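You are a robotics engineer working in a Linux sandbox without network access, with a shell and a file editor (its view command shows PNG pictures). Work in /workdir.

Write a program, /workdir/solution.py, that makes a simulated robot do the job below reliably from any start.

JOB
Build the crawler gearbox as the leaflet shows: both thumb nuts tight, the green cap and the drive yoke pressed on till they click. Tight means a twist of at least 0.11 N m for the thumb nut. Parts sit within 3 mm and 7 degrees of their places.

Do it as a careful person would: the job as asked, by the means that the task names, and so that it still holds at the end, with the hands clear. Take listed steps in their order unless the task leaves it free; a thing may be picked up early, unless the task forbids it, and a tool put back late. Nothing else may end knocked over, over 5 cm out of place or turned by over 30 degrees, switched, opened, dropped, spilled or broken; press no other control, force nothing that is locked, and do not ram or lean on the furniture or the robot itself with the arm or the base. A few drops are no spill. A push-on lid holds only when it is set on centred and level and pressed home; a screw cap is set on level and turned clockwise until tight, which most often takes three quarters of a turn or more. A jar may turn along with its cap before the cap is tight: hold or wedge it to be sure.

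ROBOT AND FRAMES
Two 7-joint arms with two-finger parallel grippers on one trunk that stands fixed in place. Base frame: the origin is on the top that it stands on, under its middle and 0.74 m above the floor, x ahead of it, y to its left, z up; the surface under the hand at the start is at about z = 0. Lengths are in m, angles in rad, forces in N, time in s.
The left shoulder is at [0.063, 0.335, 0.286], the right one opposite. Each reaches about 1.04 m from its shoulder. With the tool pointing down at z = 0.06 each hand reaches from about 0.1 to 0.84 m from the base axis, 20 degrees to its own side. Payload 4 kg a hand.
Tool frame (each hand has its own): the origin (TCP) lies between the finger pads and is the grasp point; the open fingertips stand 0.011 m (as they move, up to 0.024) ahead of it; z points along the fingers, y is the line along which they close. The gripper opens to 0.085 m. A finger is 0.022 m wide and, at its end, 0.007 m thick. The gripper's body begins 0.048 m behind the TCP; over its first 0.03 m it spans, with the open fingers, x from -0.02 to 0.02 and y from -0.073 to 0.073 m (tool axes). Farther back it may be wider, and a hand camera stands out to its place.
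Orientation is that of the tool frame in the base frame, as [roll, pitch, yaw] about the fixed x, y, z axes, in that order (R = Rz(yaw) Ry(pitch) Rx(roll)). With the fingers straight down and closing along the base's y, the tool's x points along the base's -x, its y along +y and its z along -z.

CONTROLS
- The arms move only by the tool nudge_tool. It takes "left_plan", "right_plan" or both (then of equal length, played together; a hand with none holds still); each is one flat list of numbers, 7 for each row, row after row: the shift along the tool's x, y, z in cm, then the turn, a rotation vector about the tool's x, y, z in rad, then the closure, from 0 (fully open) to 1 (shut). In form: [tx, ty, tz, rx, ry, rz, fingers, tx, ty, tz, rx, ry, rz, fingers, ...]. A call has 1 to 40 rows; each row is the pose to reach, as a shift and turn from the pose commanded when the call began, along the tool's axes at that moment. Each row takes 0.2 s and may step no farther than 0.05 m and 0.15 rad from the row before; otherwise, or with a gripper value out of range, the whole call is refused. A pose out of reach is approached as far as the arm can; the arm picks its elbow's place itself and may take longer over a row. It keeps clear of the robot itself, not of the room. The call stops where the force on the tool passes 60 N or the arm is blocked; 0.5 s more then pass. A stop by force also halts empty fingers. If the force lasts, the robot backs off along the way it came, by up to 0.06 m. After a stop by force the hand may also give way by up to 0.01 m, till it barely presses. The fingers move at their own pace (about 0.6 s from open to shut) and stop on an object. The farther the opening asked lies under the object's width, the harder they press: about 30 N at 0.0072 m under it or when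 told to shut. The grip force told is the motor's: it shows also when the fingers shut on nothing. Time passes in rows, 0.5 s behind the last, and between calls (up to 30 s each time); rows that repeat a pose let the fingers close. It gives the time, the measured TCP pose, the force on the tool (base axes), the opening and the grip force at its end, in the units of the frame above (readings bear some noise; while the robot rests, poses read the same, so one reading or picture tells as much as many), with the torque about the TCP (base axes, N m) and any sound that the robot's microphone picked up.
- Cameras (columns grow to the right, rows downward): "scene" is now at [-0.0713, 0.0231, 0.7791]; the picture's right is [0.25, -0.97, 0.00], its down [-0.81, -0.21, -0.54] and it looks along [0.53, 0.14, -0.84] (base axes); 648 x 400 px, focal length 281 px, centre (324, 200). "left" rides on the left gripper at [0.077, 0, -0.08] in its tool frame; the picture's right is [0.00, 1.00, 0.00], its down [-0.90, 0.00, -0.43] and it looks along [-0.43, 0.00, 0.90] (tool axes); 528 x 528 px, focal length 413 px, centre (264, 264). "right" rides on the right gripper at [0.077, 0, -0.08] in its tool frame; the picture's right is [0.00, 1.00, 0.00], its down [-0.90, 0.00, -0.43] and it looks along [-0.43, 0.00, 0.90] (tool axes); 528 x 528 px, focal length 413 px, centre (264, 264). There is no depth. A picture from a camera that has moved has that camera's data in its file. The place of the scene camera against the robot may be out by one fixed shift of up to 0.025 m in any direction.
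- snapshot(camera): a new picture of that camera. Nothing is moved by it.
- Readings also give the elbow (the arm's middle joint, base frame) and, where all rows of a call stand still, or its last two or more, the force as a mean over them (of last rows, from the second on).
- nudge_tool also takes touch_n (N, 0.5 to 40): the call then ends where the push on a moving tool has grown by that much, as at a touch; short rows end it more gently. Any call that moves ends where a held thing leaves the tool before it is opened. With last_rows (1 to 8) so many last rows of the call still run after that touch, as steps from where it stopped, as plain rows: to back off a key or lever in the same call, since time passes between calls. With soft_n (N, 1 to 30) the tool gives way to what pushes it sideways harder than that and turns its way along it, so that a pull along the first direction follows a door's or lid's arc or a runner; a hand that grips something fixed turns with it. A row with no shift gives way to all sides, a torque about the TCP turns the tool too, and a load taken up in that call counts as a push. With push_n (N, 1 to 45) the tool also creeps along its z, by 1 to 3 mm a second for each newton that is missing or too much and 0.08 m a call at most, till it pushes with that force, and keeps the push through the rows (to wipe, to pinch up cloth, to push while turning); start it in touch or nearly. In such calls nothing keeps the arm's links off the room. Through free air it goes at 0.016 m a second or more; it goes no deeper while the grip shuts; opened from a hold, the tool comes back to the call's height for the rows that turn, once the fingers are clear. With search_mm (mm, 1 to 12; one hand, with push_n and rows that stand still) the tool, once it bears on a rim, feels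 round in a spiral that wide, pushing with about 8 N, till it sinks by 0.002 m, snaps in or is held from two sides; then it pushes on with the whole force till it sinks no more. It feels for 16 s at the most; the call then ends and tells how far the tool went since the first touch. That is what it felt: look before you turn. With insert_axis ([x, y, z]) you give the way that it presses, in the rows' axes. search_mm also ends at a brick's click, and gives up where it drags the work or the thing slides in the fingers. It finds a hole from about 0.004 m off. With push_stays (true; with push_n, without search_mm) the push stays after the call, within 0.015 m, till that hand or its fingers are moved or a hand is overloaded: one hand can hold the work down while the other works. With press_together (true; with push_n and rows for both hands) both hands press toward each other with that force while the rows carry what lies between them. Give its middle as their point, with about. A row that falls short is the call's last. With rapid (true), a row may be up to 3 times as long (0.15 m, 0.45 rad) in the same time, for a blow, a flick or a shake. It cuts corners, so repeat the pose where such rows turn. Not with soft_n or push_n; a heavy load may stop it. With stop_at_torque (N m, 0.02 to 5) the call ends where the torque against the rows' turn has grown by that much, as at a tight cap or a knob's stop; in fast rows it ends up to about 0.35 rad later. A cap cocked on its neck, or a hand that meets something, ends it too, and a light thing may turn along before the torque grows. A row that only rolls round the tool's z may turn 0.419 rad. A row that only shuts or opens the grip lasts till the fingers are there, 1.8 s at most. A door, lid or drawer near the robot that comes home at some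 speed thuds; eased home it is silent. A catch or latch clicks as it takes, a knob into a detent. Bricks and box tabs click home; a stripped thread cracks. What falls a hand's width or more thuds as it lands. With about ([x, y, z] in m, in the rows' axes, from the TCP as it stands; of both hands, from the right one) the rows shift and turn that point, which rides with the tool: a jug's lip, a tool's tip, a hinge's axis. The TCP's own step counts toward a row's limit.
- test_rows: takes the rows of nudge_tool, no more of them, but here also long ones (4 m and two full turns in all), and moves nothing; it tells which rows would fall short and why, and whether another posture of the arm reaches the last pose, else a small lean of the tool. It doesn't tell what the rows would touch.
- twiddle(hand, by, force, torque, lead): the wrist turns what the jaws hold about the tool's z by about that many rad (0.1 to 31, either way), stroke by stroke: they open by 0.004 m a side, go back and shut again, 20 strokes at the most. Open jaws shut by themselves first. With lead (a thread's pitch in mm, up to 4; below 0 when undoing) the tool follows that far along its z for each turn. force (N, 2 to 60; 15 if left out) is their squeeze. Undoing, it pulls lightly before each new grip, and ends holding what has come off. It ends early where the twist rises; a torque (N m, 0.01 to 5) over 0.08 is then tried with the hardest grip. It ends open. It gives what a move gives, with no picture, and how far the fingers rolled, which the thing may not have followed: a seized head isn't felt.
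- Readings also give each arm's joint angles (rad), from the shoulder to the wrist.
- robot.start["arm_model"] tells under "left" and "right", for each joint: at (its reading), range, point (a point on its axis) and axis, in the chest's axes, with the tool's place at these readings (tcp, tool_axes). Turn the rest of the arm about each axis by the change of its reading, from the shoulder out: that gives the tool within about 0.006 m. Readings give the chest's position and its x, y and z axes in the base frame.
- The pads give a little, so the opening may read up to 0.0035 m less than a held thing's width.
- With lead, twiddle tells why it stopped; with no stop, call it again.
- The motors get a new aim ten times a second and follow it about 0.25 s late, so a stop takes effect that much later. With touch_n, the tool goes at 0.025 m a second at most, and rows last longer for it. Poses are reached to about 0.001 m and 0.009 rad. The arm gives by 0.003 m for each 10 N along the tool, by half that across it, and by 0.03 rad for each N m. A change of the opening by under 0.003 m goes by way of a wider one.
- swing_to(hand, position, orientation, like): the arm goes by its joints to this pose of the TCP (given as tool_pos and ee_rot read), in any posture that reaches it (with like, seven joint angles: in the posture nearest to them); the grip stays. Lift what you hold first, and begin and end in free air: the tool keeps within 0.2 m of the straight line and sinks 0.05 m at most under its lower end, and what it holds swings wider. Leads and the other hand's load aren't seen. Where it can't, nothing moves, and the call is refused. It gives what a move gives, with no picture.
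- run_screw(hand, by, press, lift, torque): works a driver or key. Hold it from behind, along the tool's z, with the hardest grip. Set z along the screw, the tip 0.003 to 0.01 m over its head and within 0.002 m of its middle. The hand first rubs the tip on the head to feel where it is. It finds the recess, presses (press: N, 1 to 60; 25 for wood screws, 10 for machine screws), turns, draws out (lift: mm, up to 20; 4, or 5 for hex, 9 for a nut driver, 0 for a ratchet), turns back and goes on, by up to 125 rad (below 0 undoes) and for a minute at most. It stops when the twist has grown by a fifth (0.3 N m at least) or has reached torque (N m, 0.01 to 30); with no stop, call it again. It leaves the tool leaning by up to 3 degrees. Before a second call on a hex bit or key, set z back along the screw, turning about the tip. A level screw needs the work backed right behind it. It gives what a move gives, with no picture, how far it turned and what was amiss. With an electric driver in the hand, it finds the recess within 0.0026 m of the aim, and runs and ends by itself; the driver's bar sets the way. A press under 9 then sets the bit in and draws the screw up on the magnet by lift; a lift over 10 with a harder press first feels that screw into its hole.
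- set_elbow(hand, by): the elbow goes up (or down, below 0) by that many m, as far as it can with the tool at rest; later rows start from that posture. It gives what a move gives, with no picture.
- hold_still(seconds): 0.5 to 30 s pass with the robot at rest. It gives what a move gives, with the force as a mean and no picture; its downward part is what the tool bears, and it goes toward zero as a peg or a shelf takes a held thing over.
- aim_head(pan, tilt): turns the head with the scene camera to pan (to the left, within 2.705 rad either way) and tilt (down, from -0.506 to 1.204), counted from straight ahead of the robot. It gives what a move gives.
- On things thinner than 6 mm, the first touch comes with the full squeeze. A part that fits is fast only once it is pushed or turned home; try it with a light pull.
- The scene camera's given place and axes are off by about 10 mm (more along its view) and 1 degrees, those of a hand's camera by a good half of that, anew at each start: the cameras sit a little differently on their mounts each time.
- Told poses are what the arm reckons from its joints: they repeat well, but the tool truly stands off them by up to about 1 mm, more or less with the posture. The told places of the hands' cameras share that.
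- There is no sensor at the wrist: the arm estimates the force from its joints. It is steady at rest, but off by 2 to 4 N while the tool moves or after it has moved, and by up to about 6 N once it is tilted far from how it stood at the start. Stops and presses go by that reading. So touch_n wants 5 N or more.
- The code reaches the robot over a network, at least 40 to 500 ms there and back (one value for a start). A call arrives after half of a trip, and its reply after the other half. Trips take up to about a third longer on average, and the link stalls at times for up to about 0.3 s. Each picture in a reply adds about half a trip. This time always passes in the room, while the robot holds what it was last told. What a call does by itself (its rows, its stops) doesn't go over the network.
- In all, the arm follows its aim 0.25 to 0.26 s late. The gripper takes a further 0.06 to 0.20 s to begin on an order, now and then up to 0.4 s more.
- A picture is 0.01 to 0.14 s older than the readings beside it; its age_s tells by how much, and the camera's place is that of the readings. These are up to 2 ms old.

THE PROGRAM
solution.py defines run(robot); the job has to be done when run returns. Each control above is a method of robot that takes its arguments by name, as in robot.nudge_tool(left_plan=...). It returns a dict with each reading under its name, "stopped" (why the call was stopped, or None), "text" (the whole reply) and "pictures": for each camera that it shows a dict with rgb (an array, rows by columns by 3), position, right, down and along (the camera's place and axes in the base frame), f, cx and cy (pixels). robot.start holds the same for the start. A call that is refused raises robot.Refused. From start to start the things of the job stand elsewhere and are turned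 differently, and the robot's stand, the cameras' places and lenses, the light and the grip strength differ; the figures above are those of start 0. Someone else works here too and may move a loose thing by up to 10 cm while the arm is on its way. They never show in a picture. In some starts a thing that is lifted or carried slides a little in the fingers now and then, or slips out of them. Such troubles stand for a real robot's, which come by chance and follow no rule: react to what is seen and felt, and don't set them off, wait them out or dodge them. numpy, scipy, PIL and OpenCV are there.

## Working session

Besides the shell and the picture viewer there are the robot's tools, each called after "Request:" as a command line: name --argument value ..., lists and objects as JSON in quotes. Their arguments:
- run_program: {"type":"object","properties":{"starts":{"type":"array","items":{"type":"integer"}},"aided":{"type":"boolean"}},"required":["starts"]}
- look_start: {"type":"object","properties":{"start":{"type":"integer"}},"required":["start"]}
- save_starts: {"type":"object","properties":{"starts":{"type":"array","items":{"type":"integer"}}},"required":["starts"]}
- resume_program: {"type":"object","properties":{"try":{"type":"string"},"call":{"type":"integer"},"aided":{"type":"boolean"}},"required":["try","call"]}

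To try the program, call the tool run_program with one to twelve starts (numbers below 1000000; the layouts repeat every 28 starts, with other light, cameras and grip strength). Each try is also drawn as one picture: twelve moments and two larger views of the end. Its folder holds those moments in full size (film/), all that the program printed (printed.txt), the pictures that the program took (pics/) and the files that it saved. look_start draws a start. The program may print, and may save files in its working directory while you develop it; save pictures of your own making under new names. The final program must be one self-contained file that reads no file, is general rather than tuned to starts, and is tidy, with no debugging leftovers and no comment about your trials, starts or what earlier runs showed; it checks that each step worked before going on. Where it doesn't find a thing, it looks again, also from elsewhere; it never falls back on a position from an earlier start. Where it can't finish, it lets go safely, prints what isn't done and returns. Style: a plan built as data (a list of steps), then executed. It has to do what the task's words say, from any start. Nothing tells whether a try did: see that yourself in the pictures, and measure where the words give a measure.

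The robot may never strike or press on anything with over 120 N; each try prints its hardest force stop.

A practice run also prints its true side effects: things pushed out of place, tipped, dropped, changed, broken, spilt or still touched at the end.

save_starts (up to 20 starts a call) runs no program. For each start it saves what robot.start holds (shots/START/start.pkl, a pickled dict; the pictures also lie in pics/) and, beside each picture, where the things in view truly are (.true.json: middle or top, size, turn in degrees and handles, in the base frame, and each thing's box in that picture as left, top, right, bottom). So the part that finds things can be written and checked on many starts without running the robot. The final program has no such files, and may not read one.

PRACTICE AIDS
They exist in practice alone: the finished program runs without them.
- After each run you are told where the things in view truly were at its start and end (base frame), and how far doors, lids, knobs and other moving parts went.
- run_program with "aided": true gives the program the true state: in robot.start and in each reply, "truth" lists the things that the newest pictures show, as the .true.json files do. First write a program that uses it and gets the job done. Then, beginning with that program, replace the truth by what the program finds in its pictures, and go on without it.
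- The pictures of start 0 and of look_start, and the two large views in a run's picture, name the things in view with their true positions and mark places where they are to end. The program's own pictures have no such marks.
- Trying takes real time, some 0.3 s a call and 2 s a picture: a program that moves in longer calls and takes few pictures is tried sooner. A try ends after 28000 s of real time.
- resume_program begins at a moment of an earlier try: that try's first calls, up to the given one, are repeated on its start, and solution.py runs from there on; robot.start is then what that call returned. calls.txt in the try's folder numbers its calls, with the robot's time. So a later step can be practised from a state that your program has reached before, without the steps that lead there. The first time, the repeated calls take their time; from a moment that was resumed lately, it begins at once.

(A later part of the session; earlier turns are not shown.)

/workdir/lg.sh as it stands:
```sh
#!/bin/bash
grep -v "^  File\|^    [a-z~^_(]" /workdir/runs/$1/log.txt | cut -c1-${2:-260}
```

```bash
cd /workdir; cat src/40_hand.py src/50_job.py src/90_run.py
```

```text
# ---------------------------------------------------------------------------
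# The hands
# ---------------------------------------------------------------------------

FULL_OPENING = 0.0851
UPPER_ARM, FOREARM, WRIST = 0.4208, 0.3143, 0.3095
OPEN_ZONE = np.array([[0.22, -0.17], [0.33, 0.17]])
ABOVE_ALL = 0.40


@dataclass(frozen=True)
class Pose:
    """A pose of the tool: head is the way to its camera's side, toward which it may lean."""
    position: np.ndarray
    head: float
    lean: float = 0.0

    @cached_property
    def frame(self):
        axes = Rotation.from_euler("yz", [self.lean, self.head]).as_matrix() * (1, -1, -1)
        return Frame(self.position, axes)

    def moved(self, shift):
        return replace(self, position=self.position + shift)

    def back(self, distance):
        return self.moved(-distance * self.frame.axes[:, 2])

    def at_height(self, z):
        return self.moved((z - self.position[2]) * UP)

    @property
    def gate(self):
        """The nearest pose in the middle of the table, where the hand is free to turn."""
        return replace(self, position=np.append(np.clip(self.position[:2], *OPEN_ZONE), self.position[2]))


def fingertip_lead(opening):
    """How far the fingertips stand ahead of the TCP."""
    return np.interp(opening / MM, (0, 8, 17, 25, 34, 51, 68, 85), (24, 24.3, 24.4, 23.7, 23.1, 20.6, 16.8, 11)) * MM


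def gripper_spheres(opening):
    """Spheres (x, y, z, radius) in the tool's frame that cover fingers, body, wrist and camera."""
    tip, half = fingertip_lead(opening) / MM, opening / 2 / MM
    spheres = [(x * side, (half + out) * finger, tip - back, radius)
               for finger in (-1, 1) for side in (-1, 1)
               for x, out, back, radius in ((2.5, 3.5, 3, 3.5), (7.5, 3.5, 3, 3.5), (6, 5, 12, 5), (5, 7, 23, 7),
                                            (6, 13, 37, 11), (6, 20, 54, 14), (4, 18, 74, 17))]
    spheres += [(0, 0, -z, radius) for z, radius in ((72, 24), (105, 42), (140, 46), (190, 48), (250, 48), (310, 55))]
    spheres += [(x, y, -95, 22) for x in (55, 80) for y in (-12, 12)]
    return np.array(spheres) * MM


def room(poses, opening, obstacles):
    """The least distance between the gripper at any of these poses and the obstacles."""
    spheres = gripper_spheres(opening)
    centres = np.array([pose.frame.at(spheres[:, :3]) for pose in poses])
    return (obstacles.query(centres, distance_upper_bound=0.08)[0] - spheres[:, 3]).min()


class Hand:
    """One arm with its gripper and camera. It keeps its own measure of where the base is."""

    def __init__(self, robot, side):
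        self.robot, self.side, self.shoulder = robot, side, SHOULDERS[side]
        self.sign = 1 if side == "left" else -1
        self.mount, self.base = np.zeros(6), None
        self.closure, self.parked = 0.0, False
        self.read(robot.start)
        self.aim = self.pose

    def read(self, reply):
        axes = Rotation.from_euler("xyz", reply[self.side + "_ee_rot"]).as_matrix()
        self.tool = Frame(np.array(reply[self.side + "_tool_pos"], float), axes)
        self.pose = Pose(self.tool.origin, np.arctan2(axes[0, 1], -axes[1, 1]), np.arctan2(-axes[2, 0], -axes[2, 2]))
        self.opening = reply[self.side + "_opening"]
        return reply

    def joints(self, pose):
        """The arm's plain posture at a pose, with the elbow up; None where it is out of reach."""
        along = pose.frame.axes[:, 2]
        wrist = pose.position - WRIST * along - self.shoulder
        span, azimuth = np.linalg.norm(wrist), bearing_of(wrist)
        if not 0.252 < span < 0.722:
            return None
        elbow = np.pi - np.arccos((UPPER_ARM ** 2 + FOREARM ** 2 - span ** 2) / (2 * UPPER_ARM * FOREARM))
        raised = np.arccos(wrist[2] / span) - np.arcsin(FOREARM * np.sin(elbow) / span)
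        forearm = np.sin(raised + elbow) * heading(azimuth) + np.cos(raised + elbow) * UP
        bend, roll = np.arccos(forearm @ along), wrap(pose.head - azimuth)
        if bend > 2.0 or abs(roll) > 2.75:
            return None
        return [-self.sign * azimuth, raised, 0.0, elbow, 0.0, bend, -self.sign * roll]

    def line(self, start, end, step):
        """Poses on the straight way from start to end, turned so that the wrist does not wind up."""
        first, last = (bearing_of(pose.position - self.shoulder) for pose in (start, end))
        turn = wrap(end.head - last) - wrap(start.head - first) + wrap(last - first)
        if abs(wrap(turn)) < 0.1:
            turn = wrap(turn)
        count = np.ceil(max(np.linalg.norm(end.position - start.position) / step,
                            np.hypot(turn, end.lean - start.lean) / 0.13, 1))
        return [Pose(start.position + (end.position - start.position) * share, start.head + turn * share,
                     start.lean + (end.lean - start.lean) * share) for share in np.arange(1, count + 1) / count]

    def rows(self, poses):
        rows = []
        for pose in poses:
            step = self.aim.frame.relative(pose.frame)
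            rows += [*(step.origin * 100), *Rotation.from_matrix(step.axes).as_rotvec(), self.closure]
        return {self.side + "_plan": [float(value) for value in rows]}

    def play(self, poses, **options):
        """Run through the poses till one call stops; gives the last reply."""
        for first in range(0, len(poses), 40):
            chunk = poses[first:first + 40]
            reply = self.read(self.robot.nudge_tool(**self.rows(chunk), **options))
            short = np.linalg.norm(self.pose.position - chunk[-1].position) > 8 * MM
            if reply["stopped"] or short or "push_n" in options:
                self.aim = self.pose
                break
            self.aim = chunk[-1]
        return reply

    def glide(self, *waypoints, step=0.035):
        """Go through free air by straight lines."""
        poses = [self.aim]
        for waypoint in waypoints:
            poses += self.line(poses[-1], waypoint, step)
        reply = self.play(poses[1:] + poses[-1:])
        if reply["stopped"] or np.linalg.norm(self.pose.position - poses[-1].position) > 8 * MM:
            raise Trouble(f"the {self.side} hand did not get there: {reply['stopped'] or 'out of reach'}")

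    def swing(self, pose):
        """Go by the joints, which ends exactly at the pose and in the plain posture."""
        like = self.joints(pose)
        if like is None:
            raise Trouble(f"out of the {self.side} hand's reach")
        angles = Rotation.from_matrix(pose.frame.axes).as_euler("xyz")
        reply = self.read(self.robot.swing_to(hand=self.side, position=pose.position.tolist(),
                                              orientation=angles.tolist(), like=[float(j) for j in like]))
        self.aim = self.pose if reply["stopped"] else pose
        if reply["stopped"]:
            raise Trouble(f"the {self.side} hand did not get there: {reply['stopped']}")

    def travel(self, pose):
        """Go to a pose above the things on the table, turning only over the table's middle."""
        z = max(self.aim.position[2], pose.position[2])
        start, end = self.aim.at_height(z).gate, pose.at_height(z).gate
        if self.parked:
            self.swing(replace(end, lean=0.0).at_height(ABOVE_ALL))
            self.parked = False
            self.glide(replace(pose.gate, lean=0.0), pose.gate, pose)
        else:
            self.glide(self.aim.at_height(z), start, replace(start, lean=0.0), replace(end, lean=0.0), end,
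                       pose.at_height(z), pose)
        self.swing(pose)

    def park(self):
        if not self.parked:
            if self.aim.position[2] < 0.25:
                self.glide(self.aim.gate, replace(self.aim.gate, lean=0.0))
            self.glide(self.aim.at_height(max(ABOVE_ALL, self.aim.position[2])))
            self.swing(Pose(np.array([0.5, 0.33 * self.sign, 0.6]), 0.0, -0.6))
            self.parked = True

    def feel(self, pose, force=6.0, step=2.5 * MM):
        """Go slowly toward a pose; tells whether a touch ended the way."""
        start = self.aim
        reply = self.play(self.line(start, pose, step) + [pose], touch_n=force)
        if reply["stopped"]:
            way = pose.position - start.position
            self.aim = start.moved(way * ((self.pose.position - start.position) @ way) / (way @ way))
        return bool(reply["stopped"])

    def grip(self, opening):
        self.closure = float(np.clip(1 - opening / FULL_OPENING, 0, 1))
        return self.play([self.aim] * 3)

    def look(self):
        self.play([self.aim] * 2)
        return View(self.robot.snapshot(camera=self.side)["pictures"][self.side], self.mount)


# ---------------------------------------------------------------------------
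# The job
# ---------------------------------------------------------------------------

SURVEY = ((0.34, 0.12, 1.57), (0.34, 0.30, -1.57), (0.22, 0.22, 0.0), (0.20, 0.02, -0.3))
SLACK = 12 * MM
CRUISE = 88 * MM
TRIES = 3


@dataclass
class Grasp:
    """A part in a hand: its frame in the tool's axes, and how it first looked there."""
    hand: Hand
    kind: Kind
    hold: Frame
    looked: np.ndarray = None

    @property
    def frame(self):
        return self.hand.tool.carrying(self.hold)

    @property
    def holds(self):
        return abs(self.hand.opening - self.kind.width) < 4.5 * MM

    def pose_for(self, place, head):
        """The tool's pose that has the part's foot at this place."""
        pose = Pose(np.zeros(3), head, self.hand.aim.lean)
        return pose.moved(place - pose.frame.at(self.hold.origin))


def grasp_pose(kind, place, head, lean):
    """Where the tool takes a part. Leaning, it holds it nearer to the fingertips' lower corners."""
    aside = max(0.0, 11 * MM - (kind.tip - 1 * MM) / np.sin(lean)) if lean else 0.0
    pose = Pose(place + kind.tip * UP, head, lean)
    return pose.moved(-aside * pose.frame.axes[:, 0]).back(fingertip_lead(kind.width))


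class Job:
    def __init__(self, robot):
        self.robot = robot
        self.hands = [Hand(robot, "left"), Hand(robot, "right")]
        self.table = Table()
        self.grasp = None

    def use(self, hand):
        self.working = hand
        for other in self.hands:
            if other is not hand:
                other.park()

    # Looking over the table

    def survey(self):
        views = []
        for hand in self.hands:
            self.use(hand)
            hand.park()
            hand.grip(FULL_OPENING)
            own = []
            for x, y, head in SURVEY:
                pose = Pose(np.array([x, y * hand.sign, 0.33]), head * hand.sign)
                (hand.glide if own else hand.travel)(pose)
                own.append(hand.look())
            if hand.base is None:
                self.calibrate(hand, views + own)
                for view in own:
                    view.set_mount(hand.mount)
            views += own
        racks = [(view, find_rack(view)) for view in views]
        racks = [(view, rack) for view, rack in racks if rack]
        if not racks:
            raise Trouble("the shafts' rack is not seen")
        rack = min(racks, key=lambda item: apart(item[0].eye, item[1].origin))[1]
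        built = [part.kind for part in self.table.built]
        self.table.loose = [part for part in find_shafts([view for view, _ in racks], rack) if part.kind not in built]
        for view in views:
            self.table.note(view)
        self.table.map_out(views, self.hands[0].base, rack)

    def calibrate(self, hand, survey):
        bases = [base for base in map(find_base, survey) if base]
        if not bases:
            raise Trouble("the gearbox's base is not seen")
        base = bases[0]
        sightings = []
        outward = bearing_of(base.origin - hand.shoulder)
        for head in outward + hand.sign * np.array([2.4, 0.8, -0.8, -2.4]):
            hand.travel(Pose(base.origin * (1, 1, 0) + 0.18 * UP + 0.04 * heading(head), head))
            view = hand.look()
            seen = find_base(view)
            sightings += screw_sightings(view, seen) if seen else []
        hand.mount, base = calibrate(sightings, base)
        along = base.yaw + (0 if hand.side == "left" else np.pi)
        for x, z, head in ((STUDS[0], 0.12, along), (STUDS[1], 0.12, along), (0, 0.085, along),
                           (0, 0.085, outward + hand.sign * 2.4)):
            hand.travel(Pose(base.at([x, 0, z]), head))
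            sightings += screw_sightings(hand.look(), base)
        hand.mount, hand.base = calibrate(sightings, base)

    # Fetching a part

    def choose_approach(self, part):
        """The hand and the pose with which a part is best taken: upright, with room to spare."""
        kind, obstacles = part.kind, self.table.obstacles(without=part)
        heads = part.frame.yaw + np.arange(0, 2 * np.pi, np.pi if kind is BRIDGE else np.pi / 12)
        options = []
        for lean in (0.0, 0.25, 0.45, 0.65):
            for hand, head in itertools.product(self.hands, heads):
                pose = grasp_pose(kind, part.frame.origin, head, lean)
                above = pose.back(0.1)
                way = [pose] + hand.line(pose, above, 0.012) + hand.line(above, above.gate, 0.03)
                postures = [hand.joints(step) for step in way]
                if None in postures:
                    continue
                spare = room(way, kind.width + SLACK, obstacles)
                usual = abs(wrap(head + hand.sign * np.pi / 2))
                cost = (12 - min(spare / MM, 12) + 0.5 * hand.parked + 0.5 * usual + 8 * lean
                        + 3 * max(0, abs(postures[0][6]) - 2) + 8 * max(0, abs(postures[0][3] - 1.7) - 0.6))
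                cost += sum(6 for other, old in part.tried if other is hand and abs(wrap(old.head - head)) < 0.4)
                if spare > 1.5 * MM:
                    options.append((cost, hand, pose))
            if options and min(option[0] for option in options) < 9 + 8 * lean:
                break
        if not options:
            raise Trouble(f"there is no room to take the {kind.name}")
        return min(options, key=lambda option: option[0])[1:]

    def locate(self, hand, part, pose):
        """Measure a part from straight above and from over its grasp; gives its frame."""
        kind, above = part.kind, pose.back(0.1)
        beyond = above.moved(-0.055 * heading(pose.head))
        fits = hand.joints(beyond) and room([beyond], kind.width + SLACK, self.table.obstacles()) > 8 * MM
        hand.travel(beyond if fits else above)
        views = [hand.look()]
        known = part.frame.origin
        self.table.note(views[0])
        if part not in self.table.loose or part.kind is not kind or apart(known, part.frame.origin) > 8 * MM:
            raise Trouble(f"the {kind.name} is not where it was")
        turning = turns(0.08, UP) if kind is BRIDGE else []
        frame, _ = fit(views, kind.edges, part.frame, shifts(AHEAD, LEFT) + turning, 4 * MM)
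        head = pose.head + wrap(frame.yaw - part.frame.yaw)
        hand.glide(above)
        hand.swing(grasp_pose(kind, frame.origin, head, pose.lean).back(0.045))
        views.append(hand.look())
        frame, _ = fit(views, kind.edges, frame, shifts(AHEAD, LEFT, UP) + turning)
        if min(fit([view], kind.edges, frame, shifts(AHEAD, LEFT), 0)[1] for view in views) < 0.3:
            self.table.note(views[1])
            raise Trouble(f"the {kind.name} is not seen clearly")
        return find_prongs(views, frame) if kind is YOKE else frame

    def pick(self, kind):
        parts = [part for part in self.table.loose if part.kind is kind]
        if not parts:
            self.survey()
            raise Trouble(f"no {kind.name} was in sight")
        part = min(parts, key=lambda part: apart(part.frame.origin, self.hands[0].base.origin))
        hand, pose = self.choose_approach(part)
        part.tried.append((hand, pose))
        self.use(hand)
        hand.grip(kind.width + SLACK)
        frame = self.locate(hand, part, pose)
        pose = grasp_pose(kind, frame.origin, hand.aim.head, pose.lean)
        hand.glide(pose.back(0.03))
        if hand.feel(pose, step=4 * MM):
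            raise Trouble(f"the fingers touched something beside the {kind.name}")
        hand.grip(0)
        if abs(hand.opening - kind.width) > 4.5 * MM:
            raise Trouble(f"the fingers did not close on the {kind.name}")
        self.table.loose.remove(part)
        hold = hand.tool.relative(frame)
        self.grasp = Grasp(hand, kind, Frame(hold.origin * (1, 0, 1), hold.axes))
        self.grasp.looked = self.in_hand()
        hand.glide(pose.back(0.02), step=0.01)
        hand.glide(pose.back((CRUISE - frame.origin[2]) / np.cos(pose.lean)))
        self.watch()

    def in_hand(self):
        """Where the held part seems to be, in the tool's axes."""
        hand = self.grasp.hand
        view = hand.look()
        frame, _ = fit([view], self.grasp.kind.edges, self.grasp.frame, shifts(*self.grasp.frame.axes.T[:2]))
        return hand.tool.local(frame.origin)

    def watch(self):
        if not self.grasp.holds:
            raise Trouble("slipped")
        return self.in_hand() - self.grasp.looked

    def set_down(self):
        """Put the held part on the nearest free spot from which it can be taken upright."""
        grasp, hand = self.grasp, self.grasp.hand
        kind, head, obstacles = grasp.kind, hand.aim.head, self.table.obstacles()
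        spots = self.table.cells[::2, ::2].reshape(-1, 3)
        spots = spots[obstacles.query(spots + 10 * MM * UP)[0] > kind.width / 2 + 22 * MM]
        outside = np.linalg.norm(spots[:, :2] - np.clip(spots[:, :2], *OPEN_ZONE), axis=1)
        ways = np.linalg.norm(spots[:, :2] - grasp.frame.origin[:2], axis=1) + 1.5 * np.maximum(outside - 0.06, 0)
        for spot in spots[np.argsort(ways)[:600]]:
            pose, upright = grasp.pose_for(spot, head), grasp_pose(kind, spot, head, 0.0)
            above = pose.at_height(hand.aim.position[2])
            way = hand.line(hand.aim, above, 0.03) + hand.line(above, pose, 0.02) + [upright, upright.back(0.1)]
            if all(map(hand.joints, way)) and room(way[2:], kind.width + SLACK, obstacles) > 14 * MM:
                break
        else:
            raise Trouble(f"there is no free spot for the {kind.name}")
        hand.glide(above, pose.moved(12 * MM * UP))
        hand.feel(pose.moved(-1.5 * MM * UP))
        self.table.loose.append(Part(kind, Frame(spot, np.eye(3))))
        self.let_go()

    # Building a part in

    def insert(self, step):
        grasp, hand = self.grasp, self.grasp.hand
        head = hand.base.yaw + (0 if hand.side == "left" else np.pi)
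        if step.kind is YOKE:
            turn = wrap(2 * (hand.base.yaw - grasp.frame.yaw + hand.aim.head - head)) / 2
            head += turn
        home = grasp.pose_for(hand.base.at([step.x, 0, step.seat]), head)
        hand.travel(home.back(CRUISE - step.seat))
        if step.mouth + 8 * MM < CRUISE:
            hand.glide(home.back(step.mouth + 8 * MM - step.seat))
            hand.swing(hand.aim)
        self.watch()
        if step.fastening == "screw":
            hand.feel(home)
            for _ in range(5):
                reply = hand.read(self.robot.twiddle(hand=hand.side, by=25.0, lead=1.0, torque=0.15))
                hand.aim = hand.pose
                if reply["stopped"]:
                    break
            return
        if step.fastening == "snap":
            hand.feel(home.back(-2 * MM))
            for force in (10, 20, 30, 40):
                reply = hand.play([hand.aim] * 8, push_n=force)
                if "click" in reply["text"]:
                    break
            return
        for _ in range(4):
            hand.feel(home.back(-2 * MM))
            if grasp.frame.origin[2] - hand.base.origin[2] < step.seat + 1.7 * MM:
                return
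            hand.play([hand.aim] * 3, push_n=10, search_mm=3)
            home = hand.aim.at_height(home.position[2])
            if grasp.frame.origin[2] - hand.base.origin[2] < step.seat + 1.7 * MM:
                return
        raise Trouble(f"the {step.name} does not go home")

    def let_go(self):
        grasp, hand = self.grasp, self.grasp.hand
        hand.grip(grasp.kind.width + 8 * MM)
        self.grasp = None
        hand.glide(hand.aim.back(0.02), step=0.01)
        hand.glide(hand.aim.back(max(0.0, 0.12 - hand.aim.position[2]) / np.cos(hand.aim.lean)))

    def recover(self):
        """Put down what is held, bring the hand up, and look for a part that was lost."""
        hand = self.working
        if self.grasp and self.grasp.holds:
            hand.glide(hand.aim.back(max(0.0, CRUISE - self.grasp.frame.origin[2]) / np.cos(hand.aim.lean)))
            self.set_down()
            return
        lost, self.grasp = self.grasp, None
        hand.grip(max(hand.opening, 0.02) + 8 * MM)
        hand.glide(hand.aim.back(max(0.0, 0.12 - hand.aim.position[2]) / np.cos(hand.aim.lean)))
        if lost:
            hand.glide(hand.aim.back(0.08))
            self.table.note(hand.look())

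    def attempt(self, step):
        self.pick(step.kind)
        if self.grasp.hand.aim.lean:
            self.set_down()
            self.pick(step.kind)
        hand = self.grasp.hand
        self.insert(step)
        self.let_go()
        hand.look()
        self.table.built.append(Part(step.kind, Frame(hand.base.at([step.x, 0, step.seat]), hand.base.axes)))

    def do(self, step):
        for _ in range(TRIES):
            try:
                return self.attempt(step)
            except (Trouble, self.robot.Refused) as trouble:
                print(f"{step.name}: {trouble}")
                self.recover()
        raise Trouble(f"the {step.name} is not in place")


def run(robot):
    job = Job(robot)
    job.survey()
    for step in PLAN:
        job.do(step)
```

```bash
cd /workdir; cat dev_tail.py vhead.py t4.py dims2.py; ls runs
```

```text
# ---- dev tail ----
import pickle as _pk, os as _os, traceback as _tb
np.set_printoptions(precision=1, suppress=True, linewidth=200)
TEST=0;_S={'n':0,'calls':0,'tag':'init','job':None}
def log(*a):
    with open('log.txt','a') as f: print(*a,file=f)
_print=print
def print(*a,**k):
    if k: _print(*a,**k)
    else: log('!!',*a)
class _Robot:
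    def __init__(s,r): s._r=r;s.start=r.start;s.Refused=r.Refused
    def __getattr__(s,name):
        f=getattr(s._r,name)
        def g(**k):
            if TEST and name=='nudge_tool' and len(k)==1: log('  test',s._r.test_rows(**k)['text'][:300])
            _S['calls']+=1;r=f(**k)
            if TEST and name!='snapshot': log(name,r['left_joint angles'],r['right_joint angles'],r['stopped'])
            if 'clock' in r and name!='snapshot':
                _S['last']=r;gr=_S['job'].grasp
                if gr and gr.holds and abs(r[gr.hand.side+'_opening']-gr.hand.opening)>0.002 and r[gr.hand.side+'_opening']<gr.hand.opening: log('  LOST #%d'%_S['calls'],name,'from',gr.frame.origin*1000,'tcp',gr.hand.tool.origin*1000,'to',np.array(r[gr.hand.side+'_tool_pos'])*1000,r[gr.hand.side+'_opening'])
            side=k.get('hand') or ('left' if 'left_plan' in k else 'right')
            opt={a:b for a,b in k.items() if a not in('left_plan','right_plan','hand','position','orientation','like','camera')}
            extra=[l for l in r['text'].split('\n') if not any(l.startswith(p) for p in('left_','right_','left joints','right joints','clock','chest','head pan'))]
            if name!='snapshot' and (extra or 'push_n' in opt):
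                log('  #%d'%_S['calls'],name,opt,'t%.0f'%r['clock'],np.array(r[side+'_tool_pos'])*1000,'F',r[side+'_wrist_force'],'M',r[side+'_moment'],'w%.1f'%(r[side+'_opening']*1000),' | '.join(extra).replace('the force on the tool changed by as much as was asked; the commanded pose now lies on the row\'s line, as far along as the tool got','TOUCH').replace('; the commanded pose is now the measured one','').replace('the right tool ','').replace('the left tool ','').replace(' (right hand)','').replace(' (left hand)','')[:420])
            return r
        return g
_look=Hand.look
def look(s):
    v=_look(s);_S['n']+=1;j=_S['job'];g=j.grasp if j else None
    pic=dict(rgb=v.rgb,f=v.focal,cx=v.centre[0]+.5,cy=v.centre[1]+.5,position=v.told_eye,right=v.told_axes[:,0],down=v.told_axes[:,1],along=v.told_axes[:,2])
    _pk.dump(dict(pic=pic,mount=s.mount,side=s.side,tool=(s.tool.origin,s.tool.axes),base=s.base and (s.base.origin,s.base.axes),opening=s.opening,held=g and (g.kind.name,g.hold.origin,g.hold.axes)),open('v%03d_%s.pkl'%(_S['n'],_S['tag']),'wb'))
    return v
Hand.look=look
def _wrapm(cls,name,after):
    f=getattr(cls,name)
    def g(s,*a,**k):
        r=f(s,*a,**k);after(s,r,*a);return r
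    setattr(cls,name,g)
_wrapm(Job,'calibrate',lambda s,r,h,*a:log('cal',h.side,h.mount*1000,h.base.origin*1000,round(h.base.yaw,4)))
_wrapm(Job,'survey',lambda s,r:log('survey',len(s.table.loose),{k:n for k in _KINDS if (n:=[np.round(p.frame.origin[:2]*1000).astype(int).tolist() for p in s.table.loose if p.kind.name==k]) is not None and len(n)!=sum(st.kind.name==k for st in PLAN)}))
_wrapm(Job,'choose_approach',lambda s,r,p:log(' approach',p.kind.name,p.frame.origin*1000,r[0].side,'head %.2f lean %.2f'%(wrap(r[1].head),r[1].lean)))
_wrapm(Job,'locate',lambda s,r,h,p,*a:log(' located v%d'%_S['n'],r.origin*1000,'yaw %.3f'%r.yaw))
_wrapm(Job,'in_hand',lambda s,r:log(' in_hand v%d'%_S['n'],np.round((r-s.grasp.hold.origin)*1000,2).tolist(),'hold',s.grasp.hold.origin*1000,'w%.1f'%(s.grasp.hand.opening*1000),'aimerr',(s.grasp.hand.pose.position-s.grasp.hand.aim.position)*1000))
def _felt(s,r,*a,**k):
    g=_S['job'].grasp
    if g: log('   foot',s.base.local(g.frame.origin)*1000)
_wrapm(Hand,'feel',_felt)
_KINDS={k.name:k for k in [s.kind for s in PLAN]}
_pp=lambda L:[(p.kind.name,p.frame.origin,p.frame.axes) for p in L]
_up=lambda L:[Part(_KINDS[n],Frame(o,a)) for n,o,a in L]
def _save(job,i):
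    _pk.dump(dict(i=i,calls=_S['calls'],n=_S['n'],fixed=job.table.fixed,loose=_pp(job.table.loose),built=_pp(job.table.built),hands=[(h.mount,h.base.origin,h.base.axes,h.closure,h.parked,astuple(h.aim)) for h in job.hands]),open('state%02d.pkl'%i,'wb'))
def _load(job,f):
    d=_pk.load(open(f,'rb'));job.table.fixed=np.concatenate([d['fixed'],robot_body()]);job.table.loose=_up(d['loose']);job.table.built=_up(d['built']);_S['calls']=d['calls'];_S['n']=d['n']
    for h,(m,o,a,c,p,aim) in zip(job.hands,d['hands']): h.mount=m;h.base=Frame(o,a);h.closure=c;h.parked=p;h.aim=Pose(*aim)
    return d['i']
def run(robot):
    robot=_Robot(robot);job=_S['job']=Job(robot);first=0
    try:
        if RESUME: first=_load(job,RESUME)
        else: job.survey()
        for i,step in list(enumerate(PLAN))[first:LAST]:
            _save(job,i);_S['tag']='%02d'%i;log('STEP',i,step.name,'call',_S['calls']);job.do(step)
        _save(job,LAST);log('END call',_S['calls'])
    except Exception:
        log(_tb.format_exc()[-500:]);_print(_tb.format_exc()[-100:])
        for h in job.hands: log(h.side,h.pose.position*1000,round(h.pose.head,2),round(h.pose.lean,2),_S['last'][h.side+'_joint angles'])
import glob,pickle,json,sys
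for _f in sorted(glob.glob('/workdir/src/[0-8]*.py')): exec(compile(open(_f).read(),_f,'exec'))
from dataclasses import replace
np.set_printoptions(precision=2,suppress=True,linewidth=160)
def draw(V,edges,F,half=None,size=380,dots=True):
    c=V.project(F.at(np.mean([[e.x,e.y,e.z] for e in edges],0)*MM));half=half or int(max(e.radius+abs(e.x) for e in edges)*MM*1.5*413/np.linalg.norm(V.eye-F.origin)+18);k=size/(2*half)
    M=np.array([[k,0,size/2-k*c[0]],[0,k,size/2-k*c[1]]]);im=cv2.warpAffine(V.rgb,M,(size,size),flags=cv2.INTER_CUBIC)
    im=np.clip(255*(im/255.)**0.75,0,255).astype(np.uint8)
    for e in edges if dots else ():
        p=trace(e,F.local(V.eye))[0];p=p[:,p.shape[1]//2]
        for u in V.project(F.at(p)): cv2.circle(im,tuple(np.rint((u-c)*k+size/2).astype(int).tolist()),1 if size>250 else 0,(0,255,255),-1)
    return np.ascontiguousarray(im[::-1,::-1])
def sheet(ims,cols,f='/tmp/m.png'):
    ims=list(ims);ims+=[ims[0]*0]*(-len(ims)%cols);cv2.imwrite(f,np.vstack([np.hstack(ims[i:i+cols]) for i in range(0,len(ims),cols)])[...,::-1])
def label(im,t): cv2.putText(im,t,(3,13),0,0.42,(255,255,0),1,cv2.LINE_AA);return im
KINDS={s.kind.name:s.kind for s in PLAN}
def loadv(run,n,mount=None):
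    d=pickle.load(open(glob.glob(f'/workdir/runs/{run}/v{n:03d}_*')[0],'rb'));V=View(d['pic'],d['mount'] if mount is None else mount)
    V.tool=Frame(*d['tool']);V.mount=d['mount'];V.base=d['base'] and Frame(*d['base']);V.side=d['side'];V.opening=d['opening'];V.held=d['held'] and (KINDS[d['held'][0]],Frame(*d['held'][1:]));return V
from vhead import *
import sys
ims=[]
for a in sys.argv[1:]:
    r,n=a.split(':');V=loadv(r,int(n));ims.append(label(np.ascontiguousarray(cv2.resize(V.rgb[::-1,::-1],(400,400),interpolation=cv2.INTER_AREA)),a))
sheet(ims,min(4,len(ims)))
from vhead import *
import glob
C={s:pickle.load(open(f'/tmp/cal3_{s}.pkl','rb')) for s in('left','right')}
E_=lambda r,z,*a,x=0,y=0,top=0,**k:Edge(r/1000,z/1000,*a,x=x/1000,y=y/1000,top=top/1000,**k)
FL=pickle.load(open('runs/007_start0/cal_left_0.17_0.pkl','rb'))[0]['f']
def load(f):
    P,r=pickle.load(open(f,'rb'))
    if isinstance(r,dict): side=min(('left','right'),key=lambda s:np.linalg.norm(np.array(r[s+'_tool_pos'])-P['position']))
    else: side='left' if abs(P['f']-FL)<1e-6 and '_l_' in f else 'right'
    return View(P,C[side][0]),side
Rz=lambda a:Rotation.from_euler('z',a).as_matrix()
def scan(Vs,e,o,R,keys,rng):
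    best=[]
    for d in itertools.product(*rng):
        e2=replace(e,**{k:getattr(e,k)+v/1000 for k,v in zip(keys,d)})
        sl=np.concatenate([edge_slopes(V,e2,o,R,np.array(shifts(UP)),np.array([0.]))[1][:,0] for V in Vs])
        best.append((np.sqrt(sl.clip(0)).mean()**2,*[getattr(e2,k)*1000 for k in keys]))
    return np.array(max(best))
if __name__=='__main__':
    Vs=[load(f)[0] for f in sorted(glob.glob('runs/007_start0/cal_right*'))]
    b=C['right'][1];o=np.r_[b[:2],0];R=Rz(b[2]);print(b)
    ims=[]
    for s in (-82,82):
        e=E_(3,20,None,'wall',top=38,x=s)
        print('stud',scan(Vs,e,o,R,['x','y','radius'],[np.arange(-2,2.1,.25),np.arange(-.5,.6,.25),np.arange(-.5,.6,.25)]))
    for n in('base_r_s','bridge_t','bridge_s','rack','yoke_s','yoke_t'): print(n,load(f'runs/004_start0/{n}.pkl')[1])
    Vb=[load(f'runs/004_start0/{n}.pkl')[0] for n in('bridge_t','bridge_s')]
    ed=[E_(r,10,None,x=s) for s in(-38,-8,37) for r in (14,11.65)]+[E_(3.4,7,DARK,x=s) for s in(-82,82)]
    ob,Rb,q=fit(Vb,ed,np.array([.356,.012,.011]),Rz(-np.pi/2),shifts(AHEAD,LEFT,UP)+turn_about(UP,.08));print(ob*1000,Rotation.from_matrix(Rb).as_euler('xyz'),q)
    for e in ed[-2:]+ed[:2]: print(scan(Vb,e,ob,Rb,['x','radius','z'],[np.arange(-2,2.1,.25),np.arange(-.6,.61,.2),[-.5,0,.5]]))
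    print('hole',scan(Vb[:1],E_(6,7,None,x=-8),ob,Rb,['radius','z'],[np.arange(-1,1,.2),[-.5,0,.5]]))
    def crop(V,X,half,size=330):
        c=V.project(np.array(X));k=size/(2*half);M=np.array([[-k,0,size/2+k*c[0]],[0,-k,size/2+k*c[1]]])
        return np.clip(255*(cv2.warpAffine(V.rgb,M,(size,size),flags=cv2.INTER_CUBIC)/255.)**0.7,0,255).astype(np.uint8)
    V=load('runs/004_start0/base_r_s.pkl')[0];ims.append(crop(V,o+R@[.082,0,.05],40))
    ims.append(crop(Vb[1],[.422,.029,.062],35));ims.append(crop(Vb[1],[.423,.074,.052],35));ims.append(crop(Vb[1],[.422,-.016,.042],35))
    for n in 'st':
        V=load(f'runs/004_start0/yoke_{n}.pkl')[0];X=V.on_level([528-295,528-290],0.012) if n=='s' else X;ims.append(crop(V,X,50))
    print(X)
    ims.append(crop(load('runs/005_start0/nut_s.pkl')[0],[.393,.249,.009],50));ims.append(crop(load('runs/005_start0/cap_s.pkl')[0],[.297,-.172,.008],50))
    sheet(ims,4)
002_start1
003_start0
004_start0
005_start0
006_start0
007_start0
008_start0
009_start2
010_start1
010_start10
010_start13
010_start3
010_start4
010_start5
010_start6
010_start7
010_start8
010_start9
011_start0
012_start0
013_start0
014_start0
015_start0
016_start0
017_start0
018_start0
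019_start0
020_start1
020_start2
020_start3
020_start4
020_start5
```

```bash
cd /workdir; ./lg.sh 020_start4 220 | tail -42; ls runs/020_start4 | head -8 | tr '\n' ' '
```

```text
 approach long shaft [374.8  68.6   6. ] left head -1.57 lean 0.00
 located v48 [375.6  67.5   6.7] yaw 0.000
 in_hand v49 [0.95, 1.01, -0.0] hold [ 0.2  0.  72. ] w8.0 aimerr [ 0.2  0.3 -0.3]
 in_hand v50 [-3.35, -2.38, 0.0] hold [ 0.2  0.  72. ] w8.0 aimerr [-0.2 -0.  -0.4]
 in_hand v51 [0.37, 0.83, -0.0] hold [ 0.2  0.  72. ] w8.0 aimerr [-0.  -0.3  0.3]
  #243 nudge_tool {'touch_n': 6.0} t444 [227.6  94.3  80.8] F [0.0, 1.7, 3.1] M [-0.13, -0.24, 0.14] w8.0 stopped in row 11: TOUCH
   foot [-36.5   0.    8.8]
STEP 4 short shaft call 248
 approach short shaft [378.5  23.7   6. ] left head -1.57 lean 0.00
 located v54 [379.1  24.    4. ] yaw 0.000
 in_hand v55 [-3.04, 0.88, 0.01] hold [ 0.2 -0.  51.1] w8.0 aimerr [-0.1  0.1 -0.2]
 in_hand v56 [0.14, 0.54, -0.0] hold [ 0.2 -0.  51.1] w8.0 aimerr [-0.3  0.3 -0.2]
 in_hand v57 [-0.27, 0.45, 0.0] hold [ 0.2 -0.  51.1] w8.0 aimerr [-0.  -0.4 -0.1]
  #273 nudge_tool {'touch_n': 6.0} t486 [228.   64.8  57. ] F [0.8, 2.4, 5.2] M [-0.39, -0.07, 0.06] w8.0 stopped in row 11: TOUCH
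   foot [-7.5  0.3  6. ]
STEP 5 output shaft call 278
 approach output shaft [371.1 113.4   6. ] left head -1.57 lean 0.00
 located v60 [372.2 112.8   5. ] yaw 0.000
 in_hand v61 [-0.08, -0.89, 0.0] hold [ 0.2  0.  62.2] w8.0 aimerr [-0.   0.1 -0.1]
 in_hand v62 [-0.21, -1.13, 0.0] hold [ 0.2  0.  62.2] w8.0 aimerr [-0.4 -0.   0. ]
 in_hand v63 [-0.35, -0.92, 0.0] hold [ 0.2  0.  62.2] w8.0 aimerr [0.3 0.4 0.1]
  #303 nudge_tool {'touch_n': 6.0} t530 [227.8  19.5  69.3] F [-1.0, 1.0, 2.5] M [-0.1, -0.2, 0.14] w8.0 stopped in row 11: TOUCH
   foot [38.1 -0.1  7.1]
STEP 6 small gear call 308
 approach small gear [116.3 -38.3   0. ] left head -1.31 lean 0.25
 located v66 [116.  -37.2  -2.6] yaw 0.000
  #319 nudge_tool {'touch_n': 6.0} t553 [117.1 -40.2  25.5] F [0.9, 0.5, 2.3] M [-0.16, 0.13, 0.24] w31.2 stopped in row 9: TOUCH
!! small gear: the fingers touched something beside the small gear
 approach small gear [116.4 -39.1   0. ] left head -0.79 lean 0.25
 located v68 [114.9 -37.5  -2.9] yaw 0.000
  #332 nudge_tool {'touch_n': 6.0} t574 [117.  -39.6  25.2] F [-0.1, 2.8, 2.6] M [-0.4, -0.19, 0.18] w31.2 stopped in row 9: TOUCH
!! small gear: the fingers touched something beside the small gear
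 approach small gear [116.8 -39.    0. ] left head -0.26 lean 0.25
 located v70 [115.2 -38.5  -2. ] yaw 0.000
  #345 nudge_tool {'touch_n': 6.0} t595 [118.  -39.6  25.4] F [1.0, 0.8, 2.7] M [-0.06, -0.28, 0.15] w31.2 stopped in row 9: TOUCH
!! small gear: the fingers touched something beside the small gear
Traceback (most recent call last):
<run_path>.Trouble: the small gear is not in place

left [141.6 -45.6 120.2] -0.26 0.25 [1.103, 0.531, -0.129, 1.864, -0.175, 0.904, -0.834]
right [ 499.4 -330.2  600. ] 0.0 -0.6 [0.227, -0.037, 0.216, 1.114, 0.01, 1.463, 0.0]
calls.txt film film.png log.txt pics printed.txt solution.py state00.pkl 
```

```bash
cd /workdir; ./lg.sh 020_start1 330 | sed -n '/STEP 15/,$p' | cut -c1-330
```

```text
STEP 15 first thumb nut call 586
 approach thumb nut [184.5  68.9   0. ] left head -1.57 lean 0.00
 located v120 [184.8  68.2  -0.5] yaw 0.000
 in_hand v121 [0.28, -0.07, -0.0] hold [-0.3 -0.  30.9] w23.9 aimerr [-0.2 -0.3 -0. ]
 in_hand v122 [0.23, -0.05, -0.0] hold [-0.3 -0.  30.9] w23.9 aimerr [-0.6  0.5  0. ]
 in_hand v123 [0.77, -0.07, -0.0] hold [-0.3 -0.  30.9] w23.9 aimerr [0.1 0.6 0.5]
  #611 nudge_tool {'touch_n': 6.0} t934 [277.3 190.5  82.5] F [0.8, 0.1, 2.2] M [-0.18, 0.1, 0.08] w23.9 stopped in row 10: TOUCH
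   foot [-82.4   0.3  51.6]
  #612 twiddle {'by': 25.0, 'lead': 1.0, 'torque': 0.15} t996 [277.5 190.1  79.1] F [1.0, 0.0, 0.8] M [-0.1, 0.22, 0.14] w35.7 fingers rolled: 15.708 | strokes: 6
  #613 twiddle {'by': 25.0, 'lead': 1.0, 'torque': 0.15} t1066 [277.7 189.8  77.4] F [-0.2, -0.3, 0.3] M [0.02, 0.04, 0.02] w36.5 fingers rolled: 15.708 | strokes: 6
  #614 twiddle {'by': 25.0, 'lead': 1.0, 'torque': 0.15} t1116 [277.4 189.5  76.3] F [0.2, -0.7, 2.9] M [0.16, 0.07, 0.08] w35.7 fingers rolled: 6.964 | strokes: 5 | stopped: the twist at the wrist rose to the torque asked for
STEP 16 second thumb nut call 619
 approach thumb nut [165.4 433.2   0. ] right head -1.05 lean 0.25
 located v126 [165.1 431.2  -0.5] yaw 0.000
 in_hand v127 [0.88, 0.53, -0.22] hold [ 1.5  0.  30.7] w23.9 aimerr [ 0.3 -0.1 -0.1]
 in_hand v128 [1.22, 0.54, -0.31] hold [ 1.5  0.  30.7] w23.9 aimerr [ 0.3  0.  -0.1]
   foot [-112.3  -86.7   -0.3]
 approach thumb nut [190. 220.   0.] right head 1.57 lean 0.00
 located v130 [189.4 221.2  -0.7] yaw 0.000
 in_hand v131 [0.9, -0.26, -0.0] hold [-0.2 -0.  31. ] w23.6 aimerr [-0.   0.2  0. ]
 in_hand v132 [0.09, -0.19, -0.0] hold [-0.2 -0.  31. ] w23.6 aimerr [0.2 0.2 0. ]
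 in_hand v133 [0.17, -0.55, -0.0] hold [-0.2 -0.  31. ] w23.6 aimerr [-0.   0.4  0.1]
  #671 nudge_tool {'touch_n': 6.0} t1208 [277.1  25.9  82.2] F [0.5, -0.3, 2.2] M [0.04, 0.11, 0.04] w23.6 stopped in row 11: TOUCH
   foot [82.   0.4 51.2]
  #672 twiddle {'by': 25.0, 'lead': 1.0, 'torque': 0.15} t1272 [276.8  25.4  80.3] F [0.1, 1.3, 0.2] M [-0.17, 0.15, -0.13] w36.5 fingers rolled: 16.93 | strokes: 6
  #673 twiddle {'by': 25.0, 'lead': 1.0, 'torque': 0.15} t1342 [277.1  25.8  77.9] F [-0.5, 0.4, 0.5] M [-0.15, -0.08, 0.02] w35.3 fingers rolled: 15.708 | strokes: 6
  #674 twiddle {'by': 25.0, 'lead': 1.0, 'torque': 0.15} t1380 [276.9  25.8  77.5] F [-0.9, 0.0, 1.1] M [-0.08, 0.01, -0.13] w35.3 fingers rolled: 5.166 | strokes: 4 | stopped: the twist at the wrist rose to the torque asked for
STEP 17 spur gear call 679
 approach spur gear [379.6 -64.8   0. ] right head 1.57 lean 0.00
 located v136 [379.2 -64.3  -0.3] yaw 0.000
 in_hand v137 [0.37, -0.23, -0.0] hold [-0.1 -0.  23.6] w48.3 aimerr [-0.1  0.1  0.2]
 in_hand v138 [0.55, 0.07, 0.0] hold [-0.1 -0.  23.6] w48.3 aimerr [-0.5  0.3 -0.4]
 in_hand v139 [0.45, -0.04, -0.0] hold [-0.1 -0.  23.6] w48.3 aimerr [-0.3  0.1  0.3]
   foot [-37.9   0.2  52.6]
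STEP 18 drive yoke call 709
 approach drive yoke [ 272.9 -178.3    0. ] left head -1.57 lean 0.00
 located v142 [ 273.3 -175.7   -0.1] yaw 1.745
 in_hand v143 [0.31, -0.27, -0.0] hold [-0.3 -0.  27.2] w16.7 aimerr [-0.  -0.3 -0.1]
 in_hand v144 [0.57, 0.16, 0.0] hold [-0.3 -0.  27.2] w16.7 aimerr [ 0.7 -0.2 -0.3]
 in_hand v145 [-0.89, 2.61, 0.01] hold [-0.3 -0.  27.2] w16.7 aimerr [-0.   0.1  0.4]
  #738 nudge_tool {'touch_n': 6.0} t1474 [277.4  70.4  80.2] F [1.7, -0.1, 5.5] M [0.02, 0.26, 0.12] w16.7 heard: snap
   foot [37.8  0.5 53. ]
  #739 nudge_tool {'push_n': 10} t1477 [277.5  70.4  80.1] F [0.1, -0.2, 9.7] M [0.06, 0.09, 0.11] w16.7 
  #740 nudge_tool {'push_n': 20} t1479 [277.2  69.8  77.7] F [-0.7, 1.1, 18.3] M [0.08, 0.14, 0.05] w16.7 
  #741 nudge_tool {'push_n': 30} t1481 [277.2  69.8  77.5] F [-1.8, 3.7, 29.5] M [0.06, 0.25, 0.12] w16.3 
  #742 nudge_tool {'push_n': 40} t1484 [277.2  69.8  77.3] F [-3.3, 5.6, 41.8] M [0.14, 0.29, 0.15] w16.3 
!! drive yoke: the left hand did not get there: out of reach
survey 1 {'bearing': [], 'long shaft': [], 'short shaft': [], 'output shaft': [], 'small gear': [], 'idler gear': [], 'large gear': [], 'spacer': [], 'bridge': [], 'thumb nut': [], 'spur gear': [], 'drive yoke': []}
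!! drive yoke: no drive yoke was in sight
survey 1 {'bearing': [], 'long shaft': [], 'short shaft': [], 'output shaft': [], 'small gear': [], 'idler gear': [], 'large gear': [], 'spacer': [], 'bridge': [], 'thumb nut': [], 'spur gear': [], 'drive yoke': []}
!! drive yoke: no drive yoke was in sight
Traceback (most recent call last):
<run_path>.Trouble: the drive yoke is not in place

left [500.2 330.3 599.9] -0.0 -0.6 [-0.084, -0.023, -0.077, 1.1, -0.003, 1.468, 0.005]
right [200.  -19.8 330. ] 0.3 0.0 [0.543, 0.122, -0.675, 1.684, 0.079, 1.367, -0.932]
```

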